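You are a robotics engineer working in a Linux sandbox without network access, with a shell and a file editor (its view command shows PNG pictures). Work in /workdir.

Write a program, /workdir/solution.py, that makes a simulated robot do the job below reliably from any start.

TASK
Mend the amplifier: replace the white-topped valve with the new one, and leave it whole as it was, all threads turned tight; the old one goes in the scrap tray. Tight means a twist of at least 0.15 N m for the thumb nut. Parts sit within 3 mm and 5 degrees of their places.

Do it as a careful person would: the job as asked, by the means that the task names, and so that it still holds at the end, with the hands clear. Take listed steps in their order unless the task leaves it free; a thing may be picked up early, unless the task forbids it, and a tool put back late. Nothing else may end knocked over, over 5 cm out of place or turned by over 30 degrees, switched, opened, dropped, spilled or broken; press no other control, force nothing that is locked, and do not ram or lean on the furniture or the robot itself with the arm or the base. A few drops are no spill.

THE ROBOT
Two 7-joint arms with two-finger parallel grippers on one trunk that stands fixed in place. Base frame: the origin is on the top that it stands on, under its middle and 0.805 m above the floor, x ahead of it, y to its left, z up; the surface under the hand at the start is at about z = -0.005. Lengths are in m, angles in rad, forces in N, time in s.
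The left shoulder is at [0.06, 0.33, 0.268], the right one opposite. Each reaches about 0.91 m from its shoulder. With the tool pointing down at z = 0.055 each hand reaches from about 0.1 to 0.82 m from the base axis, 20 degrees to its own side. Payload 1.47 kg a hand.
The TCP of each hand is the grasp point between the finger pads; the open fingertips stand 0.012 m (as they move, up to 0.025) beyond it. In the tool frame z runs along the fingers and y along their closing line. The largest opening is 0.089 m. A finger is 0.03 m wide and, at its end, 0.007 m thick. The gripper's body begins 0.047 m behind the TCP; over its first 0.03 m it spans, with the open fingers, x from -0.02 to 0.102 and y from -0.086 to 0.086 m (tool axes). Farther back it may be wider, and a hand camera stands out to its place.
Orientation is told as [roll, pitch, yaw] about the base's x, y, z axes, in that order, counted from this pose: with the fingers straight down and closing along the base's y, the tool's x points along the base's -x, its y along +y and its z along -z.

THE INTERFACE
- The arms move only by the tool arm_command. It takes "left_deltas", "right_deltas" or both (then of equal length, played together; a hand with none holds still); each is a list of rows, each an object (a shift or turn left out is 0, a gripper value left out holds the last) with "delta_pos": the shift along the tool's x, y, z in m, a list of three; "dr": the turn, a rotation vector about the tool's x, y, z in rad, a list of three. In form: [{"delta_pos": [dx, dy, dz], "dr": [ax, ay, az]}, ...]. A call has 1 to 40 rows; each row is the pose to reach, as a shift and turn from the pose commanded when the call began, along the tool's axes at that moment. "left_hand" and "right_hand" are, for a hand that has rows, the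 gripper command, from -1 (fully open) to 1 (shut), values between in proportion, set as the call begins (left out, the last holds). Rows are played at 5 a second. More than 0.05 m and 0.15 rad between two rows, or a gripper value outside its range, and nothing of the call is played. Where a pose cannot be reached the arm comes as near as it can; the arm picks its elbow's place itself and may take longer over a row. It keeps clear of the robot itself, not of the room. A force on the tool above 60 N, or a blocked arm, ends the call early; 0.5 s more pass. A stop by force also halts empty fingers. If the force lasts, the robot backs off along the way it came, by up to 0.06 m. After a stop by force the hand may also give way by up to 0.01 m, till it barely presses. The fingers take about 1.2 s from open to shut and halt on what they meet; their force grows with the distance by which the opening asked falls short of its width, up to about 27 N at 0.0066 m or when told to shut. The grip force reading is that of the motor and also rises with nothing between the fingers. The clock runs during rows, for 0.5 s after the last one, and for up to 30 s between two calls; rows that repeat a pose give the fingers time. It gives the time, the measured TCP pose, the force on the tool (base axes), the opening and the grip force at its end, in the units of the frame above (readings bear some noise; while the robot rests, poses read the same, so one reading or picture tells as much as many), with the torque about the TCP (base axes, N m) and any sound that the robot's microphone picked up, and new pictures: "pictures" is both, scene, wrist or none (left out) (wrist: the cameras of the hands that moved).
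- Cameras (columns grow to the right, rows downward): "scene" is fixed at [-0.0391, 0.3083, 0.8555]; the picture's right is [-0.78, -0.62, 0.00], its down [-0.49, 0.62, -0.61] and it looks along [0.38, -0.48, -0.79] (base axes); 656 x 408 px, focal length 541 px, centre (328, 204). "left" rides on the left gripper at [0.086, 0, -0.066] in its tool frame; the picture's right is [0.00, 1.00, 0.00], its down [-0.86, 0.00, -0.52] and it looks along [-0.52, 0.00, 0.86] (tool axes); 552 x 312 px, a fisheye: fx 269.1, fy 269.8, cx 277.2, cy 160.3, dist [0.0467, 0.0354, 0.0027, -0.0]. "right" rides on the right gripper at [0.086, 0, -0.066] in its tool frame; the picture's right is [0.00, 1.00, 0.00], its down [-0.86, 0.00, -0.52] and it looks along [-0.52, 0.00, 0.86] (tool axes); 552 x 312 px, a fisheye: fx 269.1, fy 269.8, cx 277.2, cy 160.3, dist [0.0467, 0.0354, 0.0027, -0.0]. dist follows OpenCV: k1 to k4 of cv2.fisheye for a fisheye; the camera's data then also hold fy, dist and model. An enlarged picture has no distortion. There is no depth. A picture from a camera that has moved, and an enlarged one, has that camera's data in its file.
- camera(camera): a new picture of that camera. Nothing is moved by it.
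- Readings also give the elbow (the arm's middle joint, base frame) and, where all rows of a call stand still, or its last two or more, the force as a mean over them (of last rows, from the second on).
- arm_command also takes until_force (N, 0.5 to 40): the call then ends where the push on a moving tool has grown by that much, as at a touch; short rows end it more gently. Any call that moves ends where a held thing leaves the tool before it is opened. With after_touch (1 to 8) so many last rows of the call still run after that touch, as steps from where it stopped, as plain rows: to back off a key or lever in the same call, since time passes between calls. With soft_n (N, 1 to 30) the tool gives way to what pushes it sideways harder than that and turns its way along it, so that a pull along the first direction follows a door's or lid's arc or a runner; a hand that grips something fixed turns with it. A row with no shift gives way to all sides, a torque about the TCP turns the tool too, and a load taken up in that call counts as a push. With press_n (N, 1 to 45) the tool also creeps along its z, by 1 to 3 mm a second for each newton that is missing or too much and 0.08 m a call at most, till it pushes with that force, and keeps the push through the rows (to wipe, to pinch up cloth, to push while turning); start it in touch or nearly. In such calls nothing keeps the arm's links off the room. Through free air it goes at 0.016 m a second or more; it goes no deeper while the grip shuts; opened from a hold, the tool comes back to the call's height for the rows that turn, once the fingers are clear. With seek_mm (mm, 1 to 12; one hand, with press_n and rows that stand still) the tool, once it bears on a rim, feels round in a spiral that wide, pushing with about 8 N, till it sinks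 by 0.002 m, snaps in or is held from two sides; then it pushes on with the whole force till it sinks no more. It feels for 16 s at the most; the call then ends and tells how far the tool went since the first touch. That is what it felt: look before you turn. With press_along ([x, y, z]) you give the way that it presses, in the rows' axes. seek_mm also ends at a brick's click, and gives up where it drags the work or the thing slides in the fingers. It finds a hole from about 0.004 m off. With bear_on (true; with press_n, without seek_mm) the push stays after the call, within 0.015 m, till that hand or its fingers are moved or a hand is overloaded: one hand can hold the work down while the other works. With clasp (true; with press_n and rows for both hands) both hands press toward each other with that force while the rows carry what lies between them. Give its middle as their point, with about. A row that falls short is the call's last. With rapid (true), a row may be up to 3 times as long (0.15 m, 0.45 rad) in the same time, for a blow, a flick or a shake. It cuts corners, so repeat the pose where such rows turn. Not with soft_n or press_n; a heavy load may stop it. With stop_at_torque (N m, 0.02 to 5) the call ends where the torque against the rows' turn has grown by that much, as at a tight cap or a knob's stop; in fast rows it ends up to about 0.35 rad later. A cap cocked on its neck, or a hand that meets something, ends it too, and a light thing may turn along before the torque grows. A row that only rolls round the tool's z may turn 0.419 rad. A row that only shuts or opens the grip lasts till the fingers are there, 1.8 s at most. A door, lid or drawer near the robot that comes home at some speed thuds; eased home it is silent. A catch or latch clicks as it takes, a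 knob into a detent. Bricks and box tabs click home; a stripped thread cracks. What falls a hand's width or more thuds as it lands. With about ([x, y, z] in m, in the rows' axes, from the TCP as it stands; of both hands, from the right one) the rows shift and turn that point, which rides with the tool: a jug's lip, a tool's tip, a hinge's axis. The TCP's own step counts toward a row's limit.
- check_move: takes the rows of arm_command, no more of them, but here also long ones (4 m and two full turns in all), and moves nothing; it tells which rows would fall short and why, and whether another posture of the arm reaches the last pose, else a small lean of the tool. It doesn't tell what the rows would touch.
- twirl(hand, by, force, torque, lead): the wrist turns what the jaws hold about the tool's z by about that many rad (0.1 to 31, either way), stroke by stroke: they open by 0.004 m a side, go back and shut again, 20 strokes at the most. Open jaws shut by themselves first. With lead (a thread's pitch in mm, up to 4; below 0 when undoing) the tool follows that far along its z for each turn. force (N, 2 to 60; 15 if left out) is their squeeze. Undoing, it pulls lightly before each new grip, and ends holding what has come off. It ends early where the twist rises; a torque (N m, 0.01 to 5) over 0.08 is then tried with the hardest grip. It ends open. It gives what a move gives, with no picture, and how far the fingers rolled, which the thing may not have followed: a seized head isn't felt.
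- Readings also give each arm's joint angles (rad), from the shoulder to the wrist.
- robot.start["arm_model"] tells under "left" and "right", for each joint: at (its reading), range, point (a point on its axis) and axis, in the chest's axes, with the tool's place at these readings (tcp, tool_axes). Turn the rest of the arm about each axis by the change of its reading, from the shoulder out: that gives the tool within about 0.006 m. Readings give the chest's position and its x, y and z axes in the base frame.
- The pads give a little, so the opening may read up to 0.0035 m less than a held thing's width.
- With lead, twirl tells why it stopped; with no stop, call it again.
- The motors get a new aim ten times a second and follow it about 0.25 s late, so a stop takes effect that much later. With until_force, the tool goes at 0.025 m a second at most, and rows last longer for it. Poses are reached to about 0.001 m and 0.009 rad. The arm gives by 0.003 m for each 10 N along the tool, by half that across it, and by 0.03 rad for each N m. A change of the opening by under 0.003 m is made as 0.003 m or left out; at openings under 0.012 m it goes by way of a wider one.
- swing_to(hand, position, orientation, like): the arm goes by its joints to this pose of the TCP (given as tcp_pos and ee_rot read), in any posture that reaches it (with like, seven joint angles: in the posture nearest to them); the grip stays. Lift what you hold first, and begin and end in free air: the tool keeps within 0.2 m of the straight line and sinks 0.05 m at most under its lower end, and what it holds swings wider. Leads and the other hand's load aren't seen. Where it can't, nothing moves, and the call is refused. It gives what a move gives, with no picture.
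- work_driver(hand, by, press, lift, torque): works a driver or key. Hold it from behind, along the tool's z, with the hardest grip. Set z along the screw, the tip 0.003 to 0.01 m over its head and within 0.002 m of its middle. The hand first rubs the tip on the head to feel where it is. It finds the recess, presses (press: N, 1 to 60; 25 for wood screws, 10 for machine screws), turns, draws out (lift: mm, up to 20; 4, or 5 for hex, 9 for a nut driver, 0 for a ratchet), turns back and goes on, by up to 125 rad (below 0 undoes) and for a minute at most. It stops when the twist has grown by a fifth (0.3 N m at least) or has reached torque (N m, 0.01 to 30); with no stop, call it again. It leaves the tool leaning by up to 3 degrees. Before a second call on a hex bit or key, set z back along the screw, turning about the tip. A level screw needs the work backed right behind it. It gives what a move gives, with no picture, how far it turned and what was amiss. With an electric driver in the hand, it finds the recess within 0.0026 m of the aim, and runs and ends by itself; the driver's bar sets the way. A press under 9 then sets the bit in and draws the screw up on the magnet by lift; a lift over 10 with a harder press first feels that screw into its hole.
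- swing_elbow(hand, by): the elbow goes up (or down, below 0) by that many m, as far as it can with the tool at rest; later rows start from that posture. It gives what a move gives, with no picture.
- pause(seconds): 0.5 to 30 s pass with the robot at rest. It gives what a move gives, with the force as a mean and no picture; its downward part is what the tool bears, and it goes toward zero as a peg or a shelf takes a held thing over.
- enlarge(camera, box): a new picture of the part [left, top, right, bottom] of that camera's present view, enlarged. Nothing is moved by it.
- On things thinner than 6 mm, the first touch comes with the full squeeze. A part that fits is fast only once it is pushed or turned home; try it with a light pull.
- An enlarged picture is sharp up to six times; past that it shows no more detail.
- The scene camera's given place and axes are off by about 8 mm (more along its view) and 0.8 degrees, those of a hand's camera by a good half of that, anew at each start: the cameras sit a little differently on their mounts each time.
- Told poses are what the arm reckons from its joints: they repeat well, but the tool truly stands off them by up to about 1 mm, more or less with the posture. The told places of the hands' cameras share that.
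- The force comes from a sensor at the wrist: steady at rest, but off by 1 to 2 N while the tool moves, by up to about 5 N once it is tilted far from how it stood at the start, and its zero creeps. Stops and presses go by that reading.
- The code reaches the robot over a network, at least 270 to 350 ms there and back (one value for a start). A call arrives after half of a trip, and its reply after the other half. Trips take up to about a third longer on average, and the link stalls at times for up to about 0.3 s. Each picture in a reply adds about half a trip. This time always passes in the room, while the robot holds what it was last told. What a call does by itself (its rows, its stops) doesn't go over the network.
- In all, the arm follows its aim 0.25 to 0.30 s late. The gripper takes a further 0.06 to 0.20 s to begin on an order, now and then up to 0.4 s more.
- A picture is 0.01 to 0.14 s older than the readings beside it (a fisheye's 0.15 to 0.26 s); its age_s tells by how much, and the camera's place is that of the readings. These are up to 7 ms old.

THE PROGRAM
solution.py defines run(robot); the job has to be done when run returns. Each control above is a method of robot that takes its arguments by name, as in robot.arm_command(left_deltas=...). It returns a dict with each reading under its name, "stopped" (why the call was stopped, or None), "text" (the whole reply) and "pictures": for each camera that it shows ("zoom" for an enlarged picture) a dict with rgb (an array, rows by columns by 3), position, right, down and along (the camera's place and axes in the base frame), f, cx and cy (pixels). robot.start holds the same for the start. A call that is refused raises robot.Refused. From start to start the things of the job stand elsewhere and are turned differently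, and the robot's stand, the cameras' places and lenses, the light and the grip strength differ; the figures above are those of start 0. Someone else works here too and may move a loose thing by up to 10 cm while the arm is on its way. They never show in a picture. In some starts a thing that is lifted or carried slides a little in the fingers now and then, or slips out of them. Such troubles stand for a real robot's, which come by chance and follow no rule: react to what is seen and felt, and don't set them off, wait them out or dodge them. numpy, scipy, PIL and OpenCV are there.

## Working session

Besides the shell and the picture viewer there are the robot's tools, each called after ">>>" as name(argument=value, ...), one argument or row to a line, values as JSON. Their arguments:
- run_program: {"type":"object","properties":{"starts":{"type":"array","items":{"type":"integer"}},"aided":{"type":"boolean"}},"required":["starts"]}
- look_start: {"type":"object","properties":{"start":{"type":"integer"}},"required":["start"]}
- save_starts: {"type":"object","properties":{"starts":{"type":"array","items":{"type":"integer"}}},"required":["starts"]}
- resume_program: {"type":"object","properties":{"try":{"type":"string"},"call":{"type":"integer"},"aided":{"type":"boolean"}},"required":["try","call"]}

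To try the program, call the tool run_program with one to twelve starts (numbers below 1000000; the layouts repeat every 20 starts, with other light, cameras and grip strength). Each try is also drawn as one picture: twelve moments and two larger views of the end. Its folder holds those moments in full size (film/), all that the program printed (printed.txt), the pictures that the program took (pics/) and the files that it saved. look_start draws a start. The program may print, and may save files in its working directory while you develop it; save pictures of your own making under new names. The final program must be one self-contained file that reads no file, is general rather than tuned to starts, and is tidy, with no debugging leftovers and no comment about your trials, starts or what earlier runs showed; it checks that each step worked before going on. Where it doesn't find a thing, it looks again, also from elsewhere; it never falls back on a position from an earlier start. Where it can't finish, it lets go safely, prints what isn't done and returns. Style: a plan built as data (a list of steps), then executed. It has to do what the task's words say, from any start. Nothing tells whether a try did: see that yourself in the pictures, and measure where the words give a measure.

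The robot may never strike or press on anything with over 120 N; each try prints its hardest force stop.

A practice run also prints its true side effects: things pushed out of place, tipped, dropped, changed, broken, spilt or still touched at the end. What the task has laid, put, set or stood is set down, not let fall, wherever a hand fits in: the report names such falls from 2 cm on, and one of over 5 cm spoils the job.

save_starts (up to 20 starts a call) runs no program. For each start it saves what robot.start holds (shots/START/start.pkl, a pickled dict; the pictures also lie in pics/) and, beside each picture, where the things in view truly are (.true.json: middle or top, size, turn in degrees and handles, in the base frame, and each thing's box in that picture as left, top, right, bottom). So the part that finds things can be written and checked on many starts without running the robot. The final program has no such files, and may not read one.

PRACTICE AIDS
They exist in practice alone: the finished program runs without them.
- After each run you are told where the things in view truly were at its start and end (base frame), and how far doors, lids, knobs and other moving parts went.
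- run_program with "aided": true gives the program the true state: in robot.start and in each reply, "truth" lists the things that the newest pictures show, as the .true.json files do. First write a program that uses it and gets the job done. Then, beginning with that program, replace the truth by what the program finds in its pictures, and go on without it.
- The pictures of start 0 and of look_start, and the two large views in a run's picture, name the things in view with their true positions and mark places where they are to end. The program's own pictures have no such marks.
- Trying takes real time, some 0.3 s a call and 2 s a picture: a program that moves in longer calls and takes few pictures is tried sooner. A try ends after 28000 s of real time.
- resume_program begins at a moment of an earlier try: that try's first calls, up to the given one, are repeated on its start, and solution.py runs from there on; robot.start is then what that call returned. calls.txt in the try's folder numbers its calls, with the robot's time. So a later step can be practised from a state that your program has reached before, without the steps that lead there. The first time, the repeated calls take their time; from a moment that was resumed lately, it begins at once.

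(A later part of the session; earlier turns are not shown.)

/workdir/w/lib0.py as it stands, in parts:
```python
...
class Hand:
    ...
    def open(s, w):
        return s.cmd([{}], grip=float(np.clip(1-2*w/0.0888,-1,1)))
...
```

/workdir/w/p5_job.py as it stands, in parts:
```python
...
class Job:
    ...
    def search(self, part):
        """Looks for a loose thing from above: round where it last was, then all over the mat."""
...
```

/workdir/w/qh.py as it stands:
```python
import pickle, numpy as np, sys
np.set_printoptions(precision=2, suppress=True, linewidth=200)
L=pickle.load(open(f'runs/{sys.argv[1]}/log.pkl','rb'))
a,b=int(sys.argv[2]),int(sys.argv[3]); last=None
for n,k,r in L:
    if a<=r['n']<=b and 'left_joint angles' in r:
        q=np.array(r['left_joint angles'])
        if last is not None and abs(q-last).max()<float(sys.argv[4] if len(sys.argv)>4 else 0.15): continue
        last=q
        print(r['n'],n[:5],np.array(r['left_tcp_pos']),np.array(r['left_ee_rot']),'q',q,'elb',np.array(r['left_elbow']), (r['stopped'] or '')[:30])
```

```bash
cd /workdir; python3 w/qh.py 025_start172 225 330 0.3| head -40; python3 w/qh.py 025_start190 0 30 | head; python3 - <<'E'
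import pickle,numpy as np
np.set_printoptions(precision=2, suppress=True, linewidth=200)
for s in range(20):
    d=pickle.load(open(f'/workdir/shots/{s}/start.pkl','rb'))
    print(s,np.array(d['left_tcp_pos']),np.array(d['left_joint angles']),np.array(d['left_elbow']),'|',np.array(d['right_tcp_pos']),np.array(d['right_joint angles']))
E
```

```text
225 arm_c [0.31 0.3  0.03] [0.   0.03 2.88] q [ 2.13  0.96 -1.71  2.91  1.31  1.   -1.03] elb [-0.02  0.1   0.44] 
229 arm_c [0.33 0.46 0.15] [-0.   -0.    3.03] q [ 1.76  0.75 -2.25  2.7   0.65  1.07 -1.1 ] elb [0.07 0.15 0.5 ] 
230 arm_c [0.33 0.46 0.06] [-0.   -0.    3.03] q [ 1.64  0.49 -1.97  2.8   0.74  0.69 -1.11] elb [0.1  0.21 0.54] 
236 arm_c [0.34 0.12 0.21] [0.01 0.   1.47] q [ 2.53  0.87 -2.11  2.43  0.74  1.35 -1.67] elb [-0.08  0.17  0.48] 
240 arm_c [ 0.29 -0.03  0.28] [0.01 0.   1.25] q [ 2.54  0.8  -1.96  2.02  0.73  1.52 -1.51] elb [-0.07  0.18  0.49] 
244 arm_c [0.34 0.12 0.21] [0.01 0.   1.46] q [ 2.54  0.87 -2.12  2.44  0.73  1.34 -1.67] elb [-0.09  0.18  0.48] 
247 arm_c [0.32 0.12 0.16] [ 0.   -0.48  0.15] q [ 3.05  0.98 -2.02  2.83  0.71  0.7  -2.62] elb [-0.16  0.26  0.45] 
274 arm_c [ 0.32 -0.14  0.23] [-0.26  0.61  2.23] q [ 2.7   0.97 -1.66  2.24  1.    0.62 -0.3 ] elb [-0.13  0.18  0.44] 
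278 arm_c [0.38 0.36 0.17] [-0.    1.08  1.46] q [ 1.96 -0.16 -2.58  2.3   0.66  1.55 -2.59] elb [0.12 0.4  0.55] 
279 arm_c [0.38 0.36 0.06] [0.   1.07 1.46] q [ 1.92 -0.48 -2.53  2.31  0.54  1.25 -2.63] elb [0.15 0.48 0.51] 
286 arm_c [ 0.33 -0.14  0.27] [ 0.  -0.   1.2] q [ 2.06  1.04 -1.75  1.54  1.03  1.74 -1.52] elb [-0.01  0.09  0.42] 
290 arm_c [0.34 0.38 0.28] [-0.01  0.    2.42] q [ 1.85  1.02 -2.4   2.44  0.61  1.58 -1.57] elb [0.03 0.1  0.45] 
295 arm_c [0.38 0.35 0.14] [ 0.    0.   -1.68] q [ 1.56  1.57 -1.99  2.57  1.22  1.79  0.41] elb [0.11 0.04 0.29] 
303 arm_c [ 0.34 -0.14  0.28] [0.  0.  1.2] q [ 2.05  0.59 -1.35  1.59  0.58  1.44 -1.28] elb [0.03 0.15 0.51] 
307 arm_c [0.34 0.39 0.28] [ 0.   -0.01  2.44] q [ 2.3   0.76 -2.66  2.46  0.33  1.4  -1.24] elb [-0.03  0.19  0.51] 
312 arm_c [0.29 0.38 0.15] [ 0.   -0.01  1.82] q [ 2.44  0.87 -2.61  2.9   0.45  1.09 -1.89] elb [-0.07  0.18  0.49] 
313 arm_c [0.29 0.38 0.08] [ 0.   -0.01  1.82] q [ 2.44  0.66 -2.5   3.    0.55  0.78 -1.9 ] elb [-0.03  0.21  0.53] 
319 arm_c [0.29 0.38 0.03] [ 0.   -0.01  1.82] q [ 2.39  0.39 -2.39  3.04  0.6   0.47 -1.91] elb [0.03 0.25 0.55] stopped in row 9 (left hand): 
324 arm_c [ 0.31 -0.18  0.15] [ 0.   -0.04 -2.97] q [ 2.06  1.07 -1.46  1.63  1.09  1.47  0.66] elb [-0.02  0.08  0.41] 
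328 arm_c [ 0.31 -0.18  0.04] [ 0.   -0.04 -2.97] q [ 1.97  1.05 -1.15  1.71  1.08  1.16  0.66] elb [-0.    0.07  0.39] stopped in row 34 (left hand):
0 start [0.45 0.33 0.33] [ 0. -0. -0.] q [ 1.36 -0.73 -0.95  2.02 -0.58  1.6  -2.61] elb [0.07 0.51 0.51] 
4 arm_c [0.41 0.28 0.34] [ 0.01 -0.   -1.42] q [ 2.61 -1.74 -0.4   1.91 -1.22  2.72 -3.06] elb [0.33 0.46 0.27] 
0 [0.36 0.16 0.4 ] [ 0.98 -0.45 -0.33  1.94 -0.14  1.62 -2.47] [0.03 0.41 0.55] | [ 0.36 -0.16  0.42] [ 1.1  -0.46 -0.41  1.88 -0.18  1.68 -2.43]
1 [0.37 0.12 0.34] [ 0.86 -0.35 -0.22  2.07 -0.08  1.41 -2.48] [0.03 0.38 0.56] | [ 0.44 -0.23  0.35] [ 1.57 -0.6  -0.94  1.94 -0.48  1.58 -2.43]
2 [0.42 0.27 0.34] [ 1.21 -0.59 -0.76  2.07 -0.4   1.53 -2.59] [0.05 0.47 0.53] | [ 0.39 -0.05  0.36] [ 0.64 -0.17  0.05  1.85  0.01  1.46 -2.45]
3 [0.33 0.21 0.42] [ 1.34 -0.72 -0.52  1.98 -0.35  1.8  -2.29] [0.05 0.49 0.52] | [ 0.37 -0.13  0.35] [ 0.98 -0.38 -0.32  2.05 -0.12  1.45 -2.44]
4 [0.38 0.27 0.39] [ 1.51 -0.86 -0.73  1.98 -0.55  1.83 -2.32] [0.08 0.53 0.49] | [ 0.32 -0.05  0.39] [ 0.7  -0.31  0.1   1.9   0.03  1.55 -2.34]
5 [0.32 0.23 0.38] [ 0.81 -0.7  -0.27  2.17 -0.17  1.65 -2.55] [-0.03  0.45  0.53] | [ 0.32 -0.05  0.39] [ 0.71 -0.31  0.1   1.89  0.03  1.56 -2.34]
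6 [0.37 0.12 0.43] [ 0.88 -0.28 -0.22  1.73 -0.06  1.69 -2.48] [0.05 0.36 0.56] | [ 0.36 -0.14  0.33] [ 0.99 -0.45 -0.35  2.15 -0.15  1.42 -2.44]
7 [0.35 0.17 0.34] [ 1.2  -0.59 -0.51  2.16 -0.28  1.51 -2.35] [0.04 0.46 0.54] | [ 0.39 -0.07  0.4 ] [ 0.65 -0.19  0.02  1.76  0.    1.57 -2.47]
8 [0.41 0.22 0.38] [ 1.58 -0.69 -0.83  1.94 -0.5   1.69 -2.33] [0.1  0.49 0.52] | [ 0.37 -0.13  0.4 ] [ 1.01 -0.36 -0.33  1.9  -0.12  1.59 -2.45]
9 [0.34 0.19 0.42] [ 0.68 -0.51 -0.15  1.97 -0.07  1.68 -2.6 ] [-0.01  0.4   0.55] | [ 0.37 -0.13  0.43] [ 1.04 -0.34 -0.35  1.76 -0.12  1.7  -2.45]
10 [0.3  0.25 0.42] [ 0.97 -0.76 -0.34  2.05 -0.24  1.81 -2.48] [-0.02  0.48  0.52] | [ 0.32 -0.03  0.37] [ 0.77 -0.27  0.08  1.9   0.02  1.5  -2.3 ]
11 [0.35 0.17 0.37] [ 0.89 -0.52 -0.29  2.08 -0.14  1.56 -2.5 ] [0.01 0.42 0.55] | [ 0.35 -0.18  0.37] [ 1.06 -0.56 -0.41  2.1  -0.21  1.57 -2.43]
12 [0.33 0.22 0.37] [ 1.08 -0.72 -0.42  2.17 -0.28  1.64 -2.4 ] [0.01 0.48 0.52] | [ 0.38 -0.09  0.4 ] [ 0.76 -0.24 -0.1   1.79 -0.02  1.58 -2.48]
13 [0.33 0.21 0.39] [ 0.83 -0.61 -0.27  2.09 -0.15  1.65 -2.54] [-0.02  0.43  0.54] | [ 0.38 -0.08  0.35] [ 0.77 -0.24 -0.09  1.93 -0.02  1.45 -2.47]
14 [0.37 0.13 0.33] [ 0.93 -0.4  -0.29  2.13 -0.11  1.4  -2.46] [0.03 0.39 0.56] | [ 0.36 -0.16  0.41] [ 1.11 -0.47 -0.41  1.93 -0.18  1.65 -2.42]
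15 [0.38 0.08 0.43] [ 0.76 -0.17 -0.09  1.63 -0.02  1.68 -2.47] [0.07 0.33 0.57] | [ 0.38 -0.27  0.33] [ 1.09 -0.71 -0.62  2.23 -0.39  1.52 -2.54]
16 [0.41 0.22 0.41] [ 1.58 -0.64 -0.81  1.84 -0.46  1.76 -2.36] [0.1  0.48 0.52] | [ 0.37 -0.13  0.38] [ 1.   -0.37 -0.33  1.95 -0.12  1.55 -2.44]
17 [0.44 0.41 0.36] [-1.18 -0.46  0.75  1.97  0.31  1.52  2.64] [0.06 0.23 0.55] | [ 0.32 -0.04  0.4 ] [ 0.76 -0.26  0.07  1.82  0.02  1.58 -2.31]
18 [0.41 0.21 0.35] [ 1.6  -0.71 -0.87  2.01 -0.52  1.63 -2.31] [0.1  0.49 0.51] | [ 0.38 -0.1   0.33] [ 0.92 -0.31 -0.25  2.05 -0.08  1.4  -2.45]
19 [0.35 0.18 0.35] [ 1.14 -0.59 -0.46  2.14 -0.25  1.54 -2.39] [0.03 0.45 0.54] | [ 0.44 -0.22  0.38] [ 1.56 -0.58 -0.91  1.87 -0.45  1.65 -2.44]
```

```bash
cd /workdir; python3 - <<'E'
import pickle, numpy as np,re
L=pickle.load(open('runs/025_start187/log.pkl','rb'))
for n,k,r in L:
    if r['stopped']: print(r['n'],k, r['stopped'][:250], r.get('left_tcp_pos'), r.get('left_joint angles'))
print(L[249][2]['text'])
print([r['text'] for n,k,r in L if n=='check_move'][3])
E
sed -n 1,5p runs/025_start187/calls.txt; grep -n -i "96" runs/025_start187/calls.txt | cut -c1-250 | head; ls runs/025_start187 | grep -v ov_
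```

```text
21 {'until_force': 3} stopped in row 12 (left hand): the force on the tool changed by as much as was asked; the commanded pose now lies on the row's line, as far along as the tool got [0.3228, 0.0998, 0.1627] [0.78, -0.319, -0.063, 2.564, -0.021, 0.901, -0.75]
23 {'until_force': 2} stopped in row 7 (left hand): the force on the tool changed by as much as was asked; the commanded pose now lies on the row's line, as far along as the tool got [0.3227, 0.0999, 0.1625] [0.78, -0.321, -0.061, 2.564, -0.021, 0.899, -0.75]
26 {'until_force': 3} stopped in row 8 (left hand): the force on the tool changed by as much as was asked; the commanded pose now lies on the row's line, as far along as the tool got [0.3155, 0.182, 0.1762] [0.682, -0.564, -0.15, 2.704, -0.098, 0.998, -0.871]
28 {'until_force': 2} stopped in row 6 (left hand): the force on the tool changed by as much as was asked; the commanded pose now lies on the row's line, as far along as the tool got [0.3156, 0.1818, 0.1763] [0.682, -0.564, -0.15, 2.704, -0.098, 0.997, -0.871]
112 {'until_force': 3} stopped in row 14 (left hand): the force on the tool changed by as much as was asked; the commanded pose now lies on the row's line, as far along as the tool got [0.3889, 0.3677, 0.0326] [0.429, -0.023, -0.55, 2.745, -0.03, 0.419, -1.576]
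156 {'until_force': 3} stopped in row 15 (left hand): the force on the tool changed by as much as was asked; the commanded pose now lies on the row's line, as far along as the tool got [0.3933, 0.3269, 0.0329] [1.023, -0.03, -1.028, 2.744, -0.037, 0.41, -1.452]
180 {'until_force': 3} stopped in row 14 (left hand): the force on the tool changed by as much as was asked; the commanded pose now lies on the row's line, as far along as the tool got [0.264, 0.6677, 0.084] [0.56, -0.592, -1.588, 2.447, -0.81, 0.869, -0.353]
212 {'until_force': 3} stopped in row 14 (left hand): the force on the tool changed by as much as was asked; the commanded pose now lies on the row's line, as far along as the tool got [0.3133, 0.4408, 0.0312] [0.457, -0.291, -1.023, 2.906, -0.578, 0.459, 0.07]
231 {'until_force': 3} stopped in row 14 (right hand): the force on the tool changed by as much as was asked; the commanded pose now lies on the row's line, as far along as the tool got [0.3086, 0.0955, 0.1553] [1.328, -0.422, -0.326, 2.709, -0.806, 0.904, -1.25]
232 {'press_n': 18, 'press_along': [0.3438370085628471, -0.0018780574387826654, 0.939027467352691], 'bear_on': True} stopped in row 3 (right hand): the force on the tool passed its limit at 96 N (the readings are from after the stop); the commanded pose is now the measured one [0.3086, 0.0955, 0.1553] [1.328, -0.422, -0.326, 2.709, -0.806, 0.904, -1.25]
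249 {'until_force': 3} stopped in row 29 (left hand): the force on the tool changed by as much as was asked; the commanded pose now lies on the row's line, as far along as the tool got [0.2051, -0.0568, 0.0433] [1.581, 0.108, -0.314, 2.681, -2.852, 0.513, 3.058]
clock: 560.5
left_tcp_pos: [0.2051, -0.0568, 0.0433]
left_ee_rot: [0.005, 0.867, 2.094]
left_ft_force: [0.6, -0.1, 1.0]
left_ft_torque: [0.09, -0.01, -0.02]
left_width: 0.0204
left_grip_force: 27.4
left_joint angles: [1.581, 0.108, -0.314, 2.681, -2.852, 0.513, 3.058]
left_elbow: [0.0749, 0.2492, 0.554]
right_tcp_pos: [0.2519, -0.5618, 0.3973]
right_ee_rot: [0.002, 0.001, -1.199]
right_ft_force: [-0.4, -0.2, -0.2]
right_ft_torque: [0.04, -0.06, 0.01]
right_width: 0.0
right_grip_force: 0.0
right_joint angles: [0.48, -0.949, -0.681, 2.012, -0.569, 1.899, -2.108]
right_elbow: [-0.1151, -0.458, 0.4719]
left joints allow a turn about the tool's z of: [6.283, 0.0]
chest position: [0.0, 0.0001, 0.268]
chest axes: [[1.0, 0.0, 0.0], [0.0, 1.0, 0.0], [0.0, 0.0, 1.0]]
stops so far: 1, the hardest at 96 N
stopped in row 29 (left hand): the force on the tool changed by as much as was asked; the commanded pose now lies on the row's line, as far along as the tool got
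every row is in reach
1 1.9 s arm_command
2 3.3 s pause
3 7.1 s arm_command
4 9.4 s arm_command
5 9.7 s enlarge
96:96 212.7 s arm_command
136:136 296.0 s arm_command
196:196 430.8 s arm_command
296:296 633.3 s arm_command
calls.txt
film
film.png
log.pkl
notes.txt
pics
printed.txt
solution.py
states.pkl
```

```bash
cd /workdir; python3 - <<'E'
import pickle, numpy as np,re,glob
np.set_printoptions(precision=3, suppress=True, linewidth=200)
for f in sorted(glob.glob('runs/*/log.pkl')):
    try: L=pickle.load(open(f,'rb'))
    except Exception as e: print(f,e); continue
    for i,(n,k,r) in enumerate(L):
        s=r.get('stopped') or ''
        if 'passed its limit' in s:
            side='right' if 'right hand' in s else 'left'
            print(f[5:-8],r.get('n'),side,re.search(r'row \d+',s).group(0),re.search(r'at (\d+) N',s).group(1),{a:(np.round(b,2) if a=='press_along' else b) for a,b in k.items()},np.array(r[side+'_tcp_pos']),np.array(r[side+'_joint angles']))
print()
for f in sorted(glob.glob('runs/*/log.pkl')):
    L=pickle.load(open(f,'rb'))
    for i,(n,k,r) in enumerate(L):
        if k.get('bear_on'):
            p=L[i-1][2]
            print(f[5:-8],r.get('n'),k['press_n'],'STOP' if r['stopped'] else '    ',np.array(r['right_joint angles']).round(1),'F0',p.get('right_ft_force'),'F',r['right_ft_force'],'dz',round((r['right_tcp_pos'][2]-p['right_tcp_pos'][2])*1000,1))
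E
```

```text
Traceback (most recent call last):
  File "<stdin>", line 6, in <module>
ValueError: too many values to unpack (expected 3)
```

```bash
cd /workdir; cat > w/stops.py <<'E'
import pickle, numpy as np,re,glob,sys
np.set_printoptions(precision=3, suppress=True, linewidth=200)
logs={}
for f in sorted(glob.glob(f'runs/{sys.argv[1]}*/log.pkl')):
    L=pickle.load(open(f,'rb'))
    if isinstance(L,list) and all(isinstance(e,tuple) and len(e)==3 for e in L): logs[f[5:-8]]=L
for f,L in logs.items():
    for i,(n,k,r) in enumerate(L):
        s=r.get('stopped') or ''
        if 'passed its limit' in s:
            side='right' if 'right hand' in s else 'left'
            print(f,r.get('n'),side,re.search(r'row \d+',s).group(0),re.search(r'at (\d+) N',s).group(1),{a:(np.round(b,2) if a=='press_along' else b) for a,b in k.items()},np.array(r[side+'_tcp_pos']),np.array(r[side+'_joint angles']).round(1))
print()
if len(sys.argv)>2:
  for f,L in logs.items():
    for i,(n,k,r) in enumerate(L):
        if k.get('bear_on'):
            p=L[i-1][2]
            print(f,r.get('n'),k['press_n'],'STOP' if r['stopped'] else '    ',np.array(r['right_joint angles']).round(1),'F0',p.get('right_ft_force'),'F',r['right_ft_force'],'dz',round((r['right_tcp_pos'][2]-p['right_tcp_pos'][2])*1000,1))
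E
python3 w/stops.py 0 1 | head -70
```

```text
015_start127 140 right row 13 60 {'until_force': 3} [0.318 0.002 0.075] [0.2 0.  0.6 2.6 0.7 0.4 1.7]
016_start121 163 right row 38 145 {'right_hand': 1.0} [ 0.312 -0.078  0.131] [ 0.2 -0.4  0.6  2.8  0.8  0.7  1.8]
017_start132 190 right row 6 60 {'press_n': 18, 'press_along': array([ 0.34, -0.  ,  0.94]), 'bear_on': True} [0.296 0.021 0.077] [-0.7 -0.1  1.7  2.6  1.   0.3  1.8]
017_start134 227 left row 1 87 {'left_hand': 1.0} [0.236 0.028 0.029] [ 0.1  0.   0.9  2.8 -0.1  0.1  0.2]
019_start145 244 right row 14 79 {'right_hand': 1.0} [ 0.369 -0.404  0.351] [-0.2 -0.6 -0.1  2.3  0.1  1.4 -1. ]
019_start145 257 right row 5 96 {'right_hand': 1.0} [ 0.372 -0.369  0.341] [-0.2 -0.8 -0.1  2.4  0.2  1.3 -0.7]
019_start145 273 right row 14 126 {'right_hand': 1.0} [ 0.374 -0.391  0.35 ] [-0.1 -0.7 -0.2  2.3  0.1  1.3 -0.8]
019_start145 286 right row 6 79 {'right_hand': 1.0} [ 0.37  -0.356  0.341] [-0.1 -0.8 -0.1  2.4  0.2  1.3 -0.5]
019_start145 302 right row 14 84 {'right_hand': 1.0} [ 0.368 -0.408  0.352] [ 0.  -0.6 -0.3  2.3  0.   1.4 -0.9]
025_start187 232 right row 3 96 {'press_n': 18, 'press_along': array([ 0.34, -0.  ,  0.94]), 'bear_on': True} [ 0.31  -0.004  0.076] [-0.7 -0.1  1.6  2.6  0.9  0.4  1.6]

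015_start127 141 18      [0.2 0.  0.6 2.6 0.7 0.4 1.7] F0 [-1.0, -1.0, 2.3] F [-6.1, -4.8, 17.9] dz 0.0
016_start123 139 18      [0.1 0.1 0.8 2.5 0.5 0.3 2. ] F0 [0.0, 0.3, 0.9] F [-5.7, -5.0, 18.3] dz -0.1
016_start126 153 18      [ 0.2 -0.1  0.6  2.7  0.9  0.4  1.6] F0 [-0.3, -0.2, 1.2] F [-6.3, -3.5, 17.1] dz -0.1
016_start127 145 18      [0.2 0.  0.6 2.6 0.7 0.4 1.7] F0 [-0.2, 0.0, 0.7] F [-6.4, -4.4, 18.1] dz 0.0
017_start120 186 18      [-0.1 -0.2  1.   2.7  1.1  0.5  1.6] F0 [-0.7, 0.2, 0.5] F [-6.9, -4.4, 18.6] dz 0.0
017_start121 180 18      [ 0.1 -0.3  0.8  2.8  1.1  0.4  1.6] F0 [-0.2, -0.9, 0.1] F [-7.2, -4.6, 18.1] dz 0.0
017_start126 169 18      [ 0.1 -0.2  0.7  2.7  0.9  0.4  1.5] F0 [0.0, 0.2, 0.9] F [-6.7, -3.9, 18.1] dz 0.0
017_start127 167 18      [ 0.1 -0.   0.8  2.6  0.7  0.4  1.7] F0 [-0.2, -0.2, 0.8] F [-5.4, -4.4, 16.4] dz 0.0
017_start132 190 18 STOP [-0.7 -0.1  1.7  2.6  1.   0.3  1.8] F0 [-0.1, -0.1, 0.4] F [0.2, 0.3, 1.1] dz 0.1
017_start134 184 18      [ 0.1 -0.1  0.7  2.7  0.9  0.4  1.5] F0 [-0.9, 0.3, 0.6] F [-7.0, -2.8, 17.5] dz 0.0
018_start134 227 18      [ 0.1 -0.1  0.7  2.7  0.9  0.4  1.5] F0 [-0.9, 0.6, 0.7] F [-7.1, -2.8, 17.3] dz -0.1
018_start151 208 18      [-0.1 -0.2  1.   2.7  1.   0.5  1.5] F0 [0.6, 0.4, 0.2] F [-5.1, -4.2, 16.4] dz -0.1
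019_start120 225 18      [-0.1 -0.2  1.   2.7  1.1  0.5  1.6] F0 [-0.2, 0.4, 0.0] F [-6.4, -3.7, 18.3] dz 0.0
019_start121 222 18      [ 0.1 -0.3  0.8  2.8  1.1  0.4  1.6] F0 [0.0, -0.7, 0.1] F [-5.7, -4.5, 19.9] dz 0.0
019_start142 220 18      [-0.5 -0.4  1.6  2.6  1.3  0.6  1.6] F0 [-0.4, 0.7, 0.2] F [-3.6, -3.5, 13.7] dz -0.1
019_start148 228 18      [-0.3  0.   1.2  2.6  0.7  0.4  1.7] F0 [0.5, -1.0, 0.3] F [-5.4, -6.7, 14.9] dz 0.0
019_start150 240 18      [-0.9 -0.6  1.8  2.4  1.3  0.8  1.5] F0 [0.0, 0.6, -0.3] F [-7.2, -4.7, 18.2] dz 0.0
019_start155 221 18      [ 0.1 -0.2  0.6  2.8  1.   0.4  1.5] F0 [-0.3, 0.2, 0.8] F [-7.4, -2.7, 17.9] dz -0.1
020_start131 236 18      [-0.4 -0.4  1.3  2.7  1.2  0.6  1.4] F0 [0.2, -0.3, -0.2] F [-7.1, -5.3, 18.1] dz 0.0
020_start139 241 18      [-0.3 -0.4  1.2  2.8  1.2  0.6  1.4] F0 [-0.4, 0.9, -0.1] F [-7.4, -3.4, 17.5] dz 0.0
020_start150 290 18      [-0.8 -1.1  1.6  2.4  1.6  1.2  1.5] F0 [0.2, -0.2, 0.6] F [-6.4, -4.1, 17.5] dz 0.0
020_start162 251 18      [-0.5 -0.9  1.5  2.6  1.5  1.   1.5] F0 [-0.5, -0.1, 0.5] F [-7.3, -4.1, 18.4] dz 0.0
020_start163 232 18      [-0.8 -0.7  1.7  2.5  1.4  0.8  1.5] F0 [-0.2, 0.3, 0.2] F [-6.6, -3.6, 16.4] dz 0.0
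020_start164 262 18      [-0.7 -0.9  1.6  2.5  1.6  1.   1.6] F0 [0.3, 0.4, 0.4] F [-6.9, -4.4, 19.2] dz 0.0
020_start166 232 18      [-0.3 -0.3  1.1  2.7  1.1  0.5  1.4] F0 [-0.4, -0.5, 0.8] F [-8.2, -5.7, 20.3] dz -0.1
025_start169 248 18      [-0.6 -0.4  1.4  2.6  1.3  0.7  1.4] F0 [-0.5, -0.2, -0.2] F [-7.8, -4.5, 16.5] dz 0.0
025_start172 253 18      [-0.6 -1.   1.5  2.5  1.6  1.1  1.6] F0 [-0.3, -0.9, 0.3] F [-6.7, -4.9, 16.8] dz 0.0
025_start187 232 18 STOP [-0.7 -0.1  1.6  2.6  0.9  0.4  1.6] F0 [-0.4, 0.5, -0.2] F [-0.3, 0.0, -0.1] dz 0.4
025_start187 233 14      [-0.9  0.1  1.7  2.6  0.6  0.3  1.8] F0 [-0.3, 0.0, -0.1] F [-0.4, 0.1, -0.8] dz -0.1
```

```bash
cd /workdir; python3 - <<'E'
import pickle
L=pickle.load(open('runs/025_start187/log.pkl','rb'))
for i in (232,233): print('\n'.join(l for l in L[i][2]['text'].split('\n') if not l.startswith(('left','chest'))))
E
cat > solution.py <<'E'
import numpy as np
def show(tag,r,side='left'):
    print(tag,r['clock'],r[side+'_tcp_pos'],r[side+'_ee_rot'],r[side+'_joint angles'],[l[:300] for l in r['text'].split('\n') if not l.startswith(('left','right','chest','clock'))])
def like(p,yaw):
    b=np.arctan2(p[1]-0.33,p[0]-0.06); w=(yaw-b)%(2*np.pi)-np.pi
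    return [-b,-0.5,0,2.2,0,1.4,w]
def sw(robot,p,yaw):
    try: show('swing',robot.swing_to(hand='left',position=list(p),orientation=[0,0,yaw],like=[float(v) for v in like(p,yaw)]))
    except robot.Refused as e: print('refused',e)
def run(robot):
    r=robot.pause(seconds=0.5); show('start',r)
    sw(robot,r['left_tcp_pos'],r['left_ee_rot'][2])
    sw(robot,(0.3,0.15,0.38),1.57)
    sw(robot,(0.3,0.15,0.38),1.57)
E
```

```text
clock: 509.1
right_tcp_pos: [0.3101, -0.0039, 0.0758]
right_ee_rot: [0.005, -0.337, 1.65]
right_ft_force: [-0.3, 0.0, -0.1]
right_mean force: [-11.22, -10.22, 24.41]
right_ft_torque: [0.02, -0.1, -0.02]
right_width: 0.0051
right_grip_force: 0.9
right_joint angles: [-0.712, -0.113, 1.611, 2.59, 0.892, 0.445, 1.606]
right_elbow: [0.0681, -0.267, 0.559]
right joints allow a turn about the tool's z of: [1.745, -6.109]
stops so far: 1, the hardest at 96 N
stopped in row 3 (right hand): the force on the tool passed its limit at 96 N (the readings are from after the stop); the commanded pose is now the measured one
clock: 511.6
right_tcp_pos: [0.3083, -0.0041, 0.0757]
right_ee_rot: [0.005, -0.34, 1.651]
right_ft_force: [-0.4, 0.1, -0.8]
right_mean force: [-3.58, -4.36, 12.44]
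right_still pressing with: 14
right_ft_torque: [0.02, -0.06, -0.01]
right_width: 0.0
right_grip_force: 0.1
right_joint angles: [-0.864, 0.052, 1.745, 2.63, 0.609, 0.335, 1.805]
right_elbow: [0.1029, -0.301, 0.5611]
right joints allow a turn about the tool's z of: [1.571, -6.109]
stops so far: 1, the hardest at 96 N
```

>>> run_program(
  starts=[190,17],
)

```text
start 190: the program ran to its end; ended at 16 s after 4 calls; force stops 0; side effects: none; picture: runs/026_start190/film.png
truly, at the start (base frame, m): valve cage middle [0.341, 0.165, 0.092], turned -89.0 degrees; new valve middle [0.253, 0.064, 0.014], turned 84.0 degrees; thumb nut middle [0.339, 0.247, 0.144], turned -89.0 degrees; thumb nut middle [0.342, 0.083, 0.144], turned -89.0 degrees; scrap tray top [0.303, -0.125, 0.007], turned -111.0 degrees; guitar slide middle [0.605, 0.29, 0.504], turned -90.0 degrees; fret file middle [0.58, 0.089, 0.482], turned -96.0 degrees; bench tuner switch middle [0.543, 0.443, 0.039], turned to -0.0 degrees (shut 0.0, open 50.0); rosewood fingerboard blank middle [0.669, 0.123, 0.48], turned -93.0 degrees; amplifier middle [0.371, 0.165, 0.076], turned -89.0 degrees; amplifier board middle [0.326, 0.154, 0.009], turned -89.0 degrees; battery tester test button middle [0.564, 0.59, 0.036], slid to -0.0 (shut 0.0, open 0.004); amplifier leaflet middle [0.607, 0.038, 0.138], turned -89.0 degrees; scrap tray middle [0.303, -0.125, 0.016], turned -111.0 degrees
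truly, at the end (base frame, m): valve cage middle [0.341, 0.165, 0.092], turned -89.0 degrees; new valve middle [0.253, 0.064, 0.014], turned 84.0 degrees; thumb nut middle [0.339, 0.247, 0.144], turned -89.0 degrees; thumb nut middle [0.342, 0.083, 0.144], turned -89.0 degrees; scrap tray top [0.303, -0.125, 0.007], turned -111.0 degrees; fret file middle [0.58, 0.089, 0.482], turned -96.0 degrees; rosewood fingerboard blank middle [0.669, 0.123, 0.48], turned -93.0 degrees; amplifier middle [0.371, 0.165, 0.076], turned -89.0 degrees; guitar slide middle [0.605, 0.29, 0.504], turned -90.0 degrees; amplifier board middle [0.326, 0.154, 0.009], turned -89.0 degrees; amplifier leaflet middle [0.607, 0.038, 0.138], turned -89.0 degrees; scrap tray middle [0.303, -0.125, 0.016], turned -111.0 degrees
truly, parts that move: bench tuner switch turns from 0 (shut) to 50 (open) degrees: -0 at the start, -0 to -0 on the way, -0 at the end; battery tester test button slides from 0 (shut) to 4 (open) mm: -0 at the start, -0 to -0 on the way, -0 at the end
start 1.2 [0.4463, 0.3335, 0.3342] [0.002, -0.002, 0.0] [1.36, -0.731, -0.953, 2.018, -0.578, 1.597, -2.611] []
swing 8.7 [0.4464, 0.3329, 0.3345] [0.004, 0.0, -0.002] [-0.304, -0.325, 0.25, 2.053, 0.075, 1.405, 3.061] []
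swing 14.3 [0.3001, 0.1504, 0.3799] [-0.004, 0.002, 1.569] [0.649, -0.585, -0.003, 2.133, -0.003, 1.588, -0.927] []
swing 15.4 [0.3002, 0.1505, 0.3798] [-0.004, 0.002, 1.571] [0.649, -0.585, -0.003, 2.133, -0.003, 1.588, -0.925] []

start 17: the program ran to its end; ended at 4 s after 4 calls; force stops 0; side effects: none; picture: runs/026_start17/film.png
truly, at the start (base frame, m): valve cage middle [0.324, 0.173, 0.097], turned -92.0 degrees; preamp valve middle [0.326, 0.217, 0.081], turned -92.0 degrees; mains valve middle [0.322, 0.129, 0.085], turned -92.0 degrees; new valve middle [0.19, -0.043, 0.019], turned 78.0 degrees; thumb nut middle [0.327, 0.255, 0.151], turned 121.0 degrees; thumb nut middle [0.321, 0.091, 0.15], turned 166.0 degrees; white-topped valve middle [0.324, 0.173, 0.088], turned -92.0 degrees; scrap tray top [0.364, -0.059, 0.013], turned -76.0 degrees; fret rubber middle [0.559, -0.128, 0.492], turned -91.0 degrees; fret file middle [0.582, 0.064, 0.487], turned -98.0 degrees; bench tuner switch middle [0.542, 0.439, 0.044], turned to -0.0 degrees (shut 0.0, open 50.0); battery tester test button middle [0.57, 0.585, 0.041], slid to -0.0 (shut 0.0, open 0.004); scrap tray middle [0.364, -0.059, 0.021], turned -76.0 degrees; amplifier middle [0.354, 0.172, 0.081], turned -92.0 degrees; amplifier leaflet middle [0.598, 0.047, 0.143], turned -96.0 degrees; battery tester middle [0.607, 0.622, 0.065], turned -92.0 degrees
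truly, at the end (base frame, m): valve cage middle [0.324, 0.173, 0.097], turned -92.0 degrees; preamp valve middle [0.326, 0.217, 0.081], turned -92.0 degrees; mains valve middle [0.322, 0.129, 0.085], turned -92.0 degrees; new valve middle [0.19, -0.043, 0.019], turned 78.0 degrees; thumb nut middle [0.327, 0.255, 0.151], turned 121.0 degrees; thumb nut middle [0.321, 0.091, 0.15], turned 166.0 degrees; white-topped valve middle [0.324, 0.173, 0.088], turned -92.0 degrees; scrap tray top [0.364, -0.059, 0.013], turned -76.0 degrees; fret rubber middle [0.559, -0.128, 0.492], turned -91.0 degrees; fret file middle [0.582, 0.064, 0.487], turned -98.0 degrees; bench tuner switch middle [0.542, 0.439, 0.044], turned to -0.0 degrees (shut 0.0, open 50.0); battery tester test button middle [0.57, 0.585, 0.041], slid to -0.0 (shut 0.0, open 0.004); scrap tray middle [0.364, -0.059, 0.021], turned -76.0 degrees; amplifier middle [0.354, 0.172, 0.081], turned -92.0 degrees; amplifier leaflet middle [0.598, 0.047, 0.143], turned -96.0 degrees; battery tester middle [0.607, 0.622, 0.065], turned -92.0 degrees
truly, parts that move: bench tuner switch turns from 0 (shut) to 50 (open) degrees: -0 at the start, -0 to -0 on the way, -0 at the end; battery tester test button slides from 0 (shut) to 4 (open) mm: -0 at the start, -0 to -0 on the way, -0 at the end
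start 1.2 [0.4384, 0.4111, 0.358] [0.0, 0.0, 0.002] [-1.183, -0.457, 0.75, 1.967, 0.307, 1.52, 2.641] []
swing 3.3 [0.4384, 0.4113, 0.3576] [-0.002, 0.002, 0.005] [-0.229, -0.302, 0.012, 1.977, 0.005, 1.468, 2.93] []
refused it found no way there; nothing moved
refused it found no way there; nothing moved
```

>>> resume_program(
  try="025_start187",
  call=252,
)

```text
start 187: the program ran to its end; ended at 577 s after 4 calls; force stops 1, the hardest at 96 N; side effects: none; picture: runs/027_start187/film.png
truly, at the start (base frame, m): valve cage middle [0.323, 0.1, 0.093], turned -85.0 degrees; new valve middle [0.379, -0.086, 0.015], turned 50.0 degrees; thumb nut middle [0.316, 0.182, 0.146], turned 163.0 degrees; thumb nut middle [0.33, 0.018, 0.147], turned -146.0 degrees; scrap tray top [0.214, -0.071, 0.009], turned 164.0 degrees; fret rubber middle [0.591, -0.203, 0.491], turned -89.0 degrees; fret file middle [0.594, 0.039, 0.483], turned -92.0 degrees; guitar slide middle [0.637, 0.249, 0.506], turned -86.0 degrees; punch stand middle [0.673, -0.197, 0.502], turned 101.0 degrees; amplifier middle [0.353, 0.103, 0.077], turned -85.0 degrees; amplifier leaflet middle [0.585, 0.009, 0.139], turned -92.0 degrees; amplifier board middle [0.309, 0.089, 0.01], turned -85.0 degrees; scrap tray middle [0.214, -0.071, 0.017], turned 164.0 degrees; bench tuner switch middle [0.505, 0.392, 0.04], turned to -0.0 degrees (shut 0.0, open 50.0)
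truly, at the end (base frame, m): keeper bar middle [0.314, 0.441, 0.009], turned 5.0 degrees; valve cage middle [0.265, 0.668, 0.041], turned 5.0 degrees; preamp valve middle [0.319, 0.144, 0.077], turned -85.0 degrees; mains valve middle [0.326, 0.057, 0.081], turned -85.0 degrees; new valve middle [0.38, -0.084, 0.015], turned 50.0 degrees; thumb nut middle [0.389, 0.368, 0.011], turned 44.0 degrees; thumb nut middle [0.394, 0.327, 0.011], turned 153.0 degrees; white-topped valve middle [0.212, -0.066, 0.019], turned 28.0 degrees; scrap tray top [0.214, -0.071, 0.009], turned 164.0 degrees; fret file middle [0.594, 0.039, 0.483], turned -92.0 degrees; amplifier middle [0.353, 0.103, 0.077], turned -85.0 degrees; amplifier board middle [0.309, 0.089, 0.01], turned -85.0 degrees; amplifier leaflet middle [0.585, 0.009, 0.139], turned -92.0 degrees; scrap tray middle [0.214, -0.071, 0.017], turned 164.0 degrees; felt polishing block middle [0.296, -0.344, 0.014], turned -85.0 degrees
truly, parts that move: bench tuner switch turns from 0 (shut) to 50 (open) degrees: -0 at the start, -0 to -0 on the way, -0 at the end; battery tester test button slides from 0 (shut) to 4 (open) mm: -0 at the start, -0 to -0 on the way, -0 at the end; cloths drawer slides from 0 (shut) to 336 (open) mm: 26.6 at the start, 26.6 to 26.6 on the way, 26.6 at the end; strings drawer slides from 0 (shut) to 336 (open) mm: 0 at the start, 0 to 0 on the way, 0 at the end; height gauge switch turns from 0 (shut) to 50 (open) degrees: -0 at the start, -0 to -0 on the way, -0 at the end; height gauge slider slides from 0 (shut) to 58 (open) mm: 0 at the start, 0 to 0 on the way, 0 at the end
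start 569.7 [0.237, -0.0233, 0.274] [0.0, 0.005, 1.133] [-1.122, -0.506, 1.822, 1.646, -2.637, -1.382, 1.766] ['stops so far: 1, the hardest at 96 N']
swing 574.3 [0.2369, -0.0233, 0.2733] [0.0, -0.002, 1.138] [0.932, -0.279, 0.157, 2.194, 0.045, 1.223, -0.937] ['stops so far: 1, the hardest at 96 N']
swing 575.8 [0.2999, 0.1503, 0.3806] [-0.002, 0.004, 1.573] [0.641, -0.583, 0.0, 2.131, 0.002, 1.59, -0.929] ['stops so far: 1, the hardest at 96 N']
swing 576.9 [0.2996, 0.15, 0.3799] [0.0, -0.002, 1.571] [0.641, -0.581, 0.003, 2.129, 0.0, 1.593, -0.927] ['stops so far: 1, the hardest at 96 N']
```

>>> resume_program(
  try="025_start172",
  call=236,
)

```text
start 172: the program ran to its end; ended at 543 s after 4 calls; force stops 0; side effects: none; picture: runs/028_start172/film.png
truly, at the start (base frame, m): valve cage middle [0.333, 0.122, 0.094], turned -96.0 degrees; new valve middle [0.249, 0.052, 0.016], turned -47.0 degrees; thumb nut middle [0.342, 0.203, 0.146], turned -96.0 degrees; thumb nut middle [0.324, 0.04, 0.146], turned -96.0 degrees; scrap tray top [0.315, -0.183, 0.01], turned -96.0 degrees; guitar slide middle [0.617, 0.27, 0.507], turned -94.0 degrees; guitar slide middle [0.622, 0.333, 0.507], turned -93.0 degrees; amplifier middle [0.363, 0.118, 0.078], turned -96.0 degrees; amplifier board middle [0.317, 0.113, 0.011], turned -96.0 degrees; amplifier leaflet middle [0.58, -0.014, 0.14], turned -91.0 degrees; guitar slide middle [0.688, 0.384, 0.507], turned -93.0 degrees; bench tuner switch middle [0.569, 0.372, 0.042], turned to -0.0 degrees (shut 0.0, open 50.0); scrap tray middle [0.315, -0.183, 0.018], turned -96.0 degrees
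truly, at the end (base frame, m): keeper bar middle [0.389, 0.457, 0.01], turned -7.0 degrees; valve cage middle [0.386, 0.689, 0.042], turned -7.0 degrees; preamp valve middle [0.336, 0.165, 0.078], turned -98.0 degrees; mains valve middle [0.324, 0.078, 0.083], turned -98.0 degrees; new valve middle [0.251, 0.051, 0.016], turned -47.0 degrees; thumb nut middle [0.45, 0.37, 0.012], turned -135.0 degrees; thumb nut middle [0.446, 0.33, 0.012], turned -114.0 degrees; white-topped valve middle [0.33, 0.122, 0.085], turned -98.0 degrees; scrap tray top [0.315, -0.183, 0.01], turned -96.0 degrees; amplifier middle [0.36, 0.118, 0.078], turned -98.0 degrees; amplifier board middle [0.317, 0.113, 0.011], turned -96.0 degrees; amplifier leaflet middle [0.58, -0.014, 0.14], turned -91.0 degrees
truly, parts that move: bench tuner switch turns from 0 (shut) to 50 (open) degrees: -0 at the start, -0 to -0 on the way, -0 at the end; battery tester test button slides from 0 (shut) to 4 (open) mm: -0 at the start, -0 to -0 on the way, -0 at the end; height gauge switch turns from 0 (shut) to 50 (open) degrees: -0 at the start, -0 to -0 on the way, -0 at the end; height gauge slider slides from 0 (shut) to 58 (open) mm: 0 at the start, 0 to 0 on the way, 0 at the end
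start 536.2 [0.3358, 0.1207, 0.2057] [0.009, 0.0, 1.47] [2.532, 0.873, -2.108, 2.431, 0.742, 1.346, -1.667] []
swing 540.3 [0.3359, 0.1207, 0.2059] [0.003, 0.003, 1.47] [0.304, -0.415, 0.316, 2.492, 0.15, 1.052, -1.152] []
swing 542.1 [0.2999, 0.1495, 0.38] [-0.002, 0.003, 1.566] [0.635, -0.583, 0.005, 2.131, 0.003, 1.588, -0.935] []
swing 543.3 [0.2999, 0.1496, 0.38] [0.0, 0.0, 1.568] [0.635, -0.579, 0.005, 2.129, 0.003, 1.592, -0.935] []
```

```bash
cd /workdir; cat w/ed.py; python3 - <<'E'
import pickle,numpy as np
d=pickle.load(open('/workdir/shots/0/start.pkl','rb'))
print(np.round(d['arm_model']['right']['axis'],2))
E
python3 w/qh.py 025_start172 185 232 0.2 | head -30; grep -n "SETBACK\|DROP" runs/025_start172/notes.txt | cut -c1-200
```

```text
def sub(f,a,b):
    s=open(f).read(); assert s.count(a)==1,(f,a,s.count(a)); open(f,'w').write(s.replace(a,b))
def between(f,a,b,new):
    s=open(f).read(); i=s.index(a); j=s.index(b,i); open(f,'w').write(s[:i]+new+s[j:])
P1,P2,P3,P4,P5=['/workdir/w/'+x for x in ('p1_base.py','p2_parts.py','p3_vision.py','p4_arm.py','p5_job.py')]
[[ 0.    0.    1.  ]
 [-0.89  0.45  0.  ]
 [-0.2  -0.4   0.9 ]
 [-0.66  0.73  0.18]
 [ 0.75  0.65  0.11]
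 [-0.65  0.76  0.  ]
 [-0.   -0.   -1.  ]]
185 arm_c [0.33 0.12 0.14] [ 0.   -0.    1.47] q [ 2.41  1.05 -1.92  2.52  0.99  1.33 -1.81] elb [-0.09  0.13  0.43] 
190 arm_c [0.33 0.12 0.2 ] [ 0.   -0.    2.27] q [ 2.33  1.2  -2.06  2.41  0.96  1.59 -1.06] elb [-0.09  0.11  0.4 ] 
192 arm_c [0.36 0.27 0.2 ] [0.   0.   2.62] q [ 2.1   1.09 -2.18  2.55  0.82  1.47 -1.09] elb [-0.03  0.1   0.43] 
202 arm_c [0.33 0.12 0.21] [0.01 0.   1.47] q [ 2.47  0.98 -2.09  2.43  0.81  1.42 -1.74] elb [-0.09  0.15  0.45] 
204 arm_c [0.33 0.32 0.28] [-0.   -0.01  2.19] q [ 2.15  1.02 -2.45  2.47  0.57  1.58 -1.53] elb [-0.04  0.12  0.46] 
210 arm_c [0.42 0.32 0.28] [ 0.   -0.    2.22] q [ 1.98  0.76 -2.24  2.26  0.57  1.44 -1.43] elb [0.03 0.15 0.5 ] 
212 arm_c [0.36 0.26 0.28] [-0.  0.  2.] q [ 2.24  0.96 -2.36  2.39  0.62  1.55 -1.54] elb [-0.05  0.13  0.46] 
217 arm_c [0.31 0.3  0.14] [0.   0.03 2.88] q [ 2.24  1.17 -2.2   2.82  0.89  1.36 -0.9 ] elb [-0.07  0.1   0.41] 
218 arm_c [0.31 0.3  0.08] [0.   0.02 2.88] q [ 2.22  1.06 -1.93  2.91  1.13  1.15 -0.95] elb [-0.05  0.1   0.43] 
222 arm_c [0.31 0.3  0.03] [0.   0.03 2.88] q [ 2.13  0.97 -1.72  2.91  1.3   1.01 -1.02] elb [-0.02  0.1   0.44] 
229 arm_c [0.33 0.46 0.15] [-0.   -0.    3.03] q [ 1.76  0.75 -2.25  2.7   0.65  1.07 -1.1 ] elb [0.07 0.15 0.5 ] 
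230 arm_c [0.33 0.46 0.06] [-0.   -0.    3.03] q [ 1.64  0.49 -1.97  2.8   0.74  0.69 -1.11] elb [0.1  0.21 0.54] 
225:[194 456.3] DROP bar share 0.4633 at [0.01  0.155 0.196]
227:[196 458.2] DROP bar amp frame [0.021 0.168 0.004] -15.0 tilt 0 [0.006, 0.014]
230:[198 462.5] SETBACK take the bar off test drop
302:[274 616.3] SETBACK put the old valve in the scrap tray the left arm could not reach
325:[298 668.8] SETBACK put the old valve in the scrap tray the old valve is not where it was
645:[606 1312.3] DROP left nut share 0.7063 at [0.032 0.146 0.198]
647:[608 1314.3] DROP left nut amp frame [0.033 0.147 0.006] 133.0 tilt 0 [0.006, 0.019]
648:[608 1314.3] DROP left nut amp frame [-0.001 -0.082  0.14 ] 63.0 tilt 0 [0.14, 0.153]
651:[610 1318.5] SETBACK set the left nut on test drop
664:[625 1344.6] SETBACK set the left nut on the fingers met something
```

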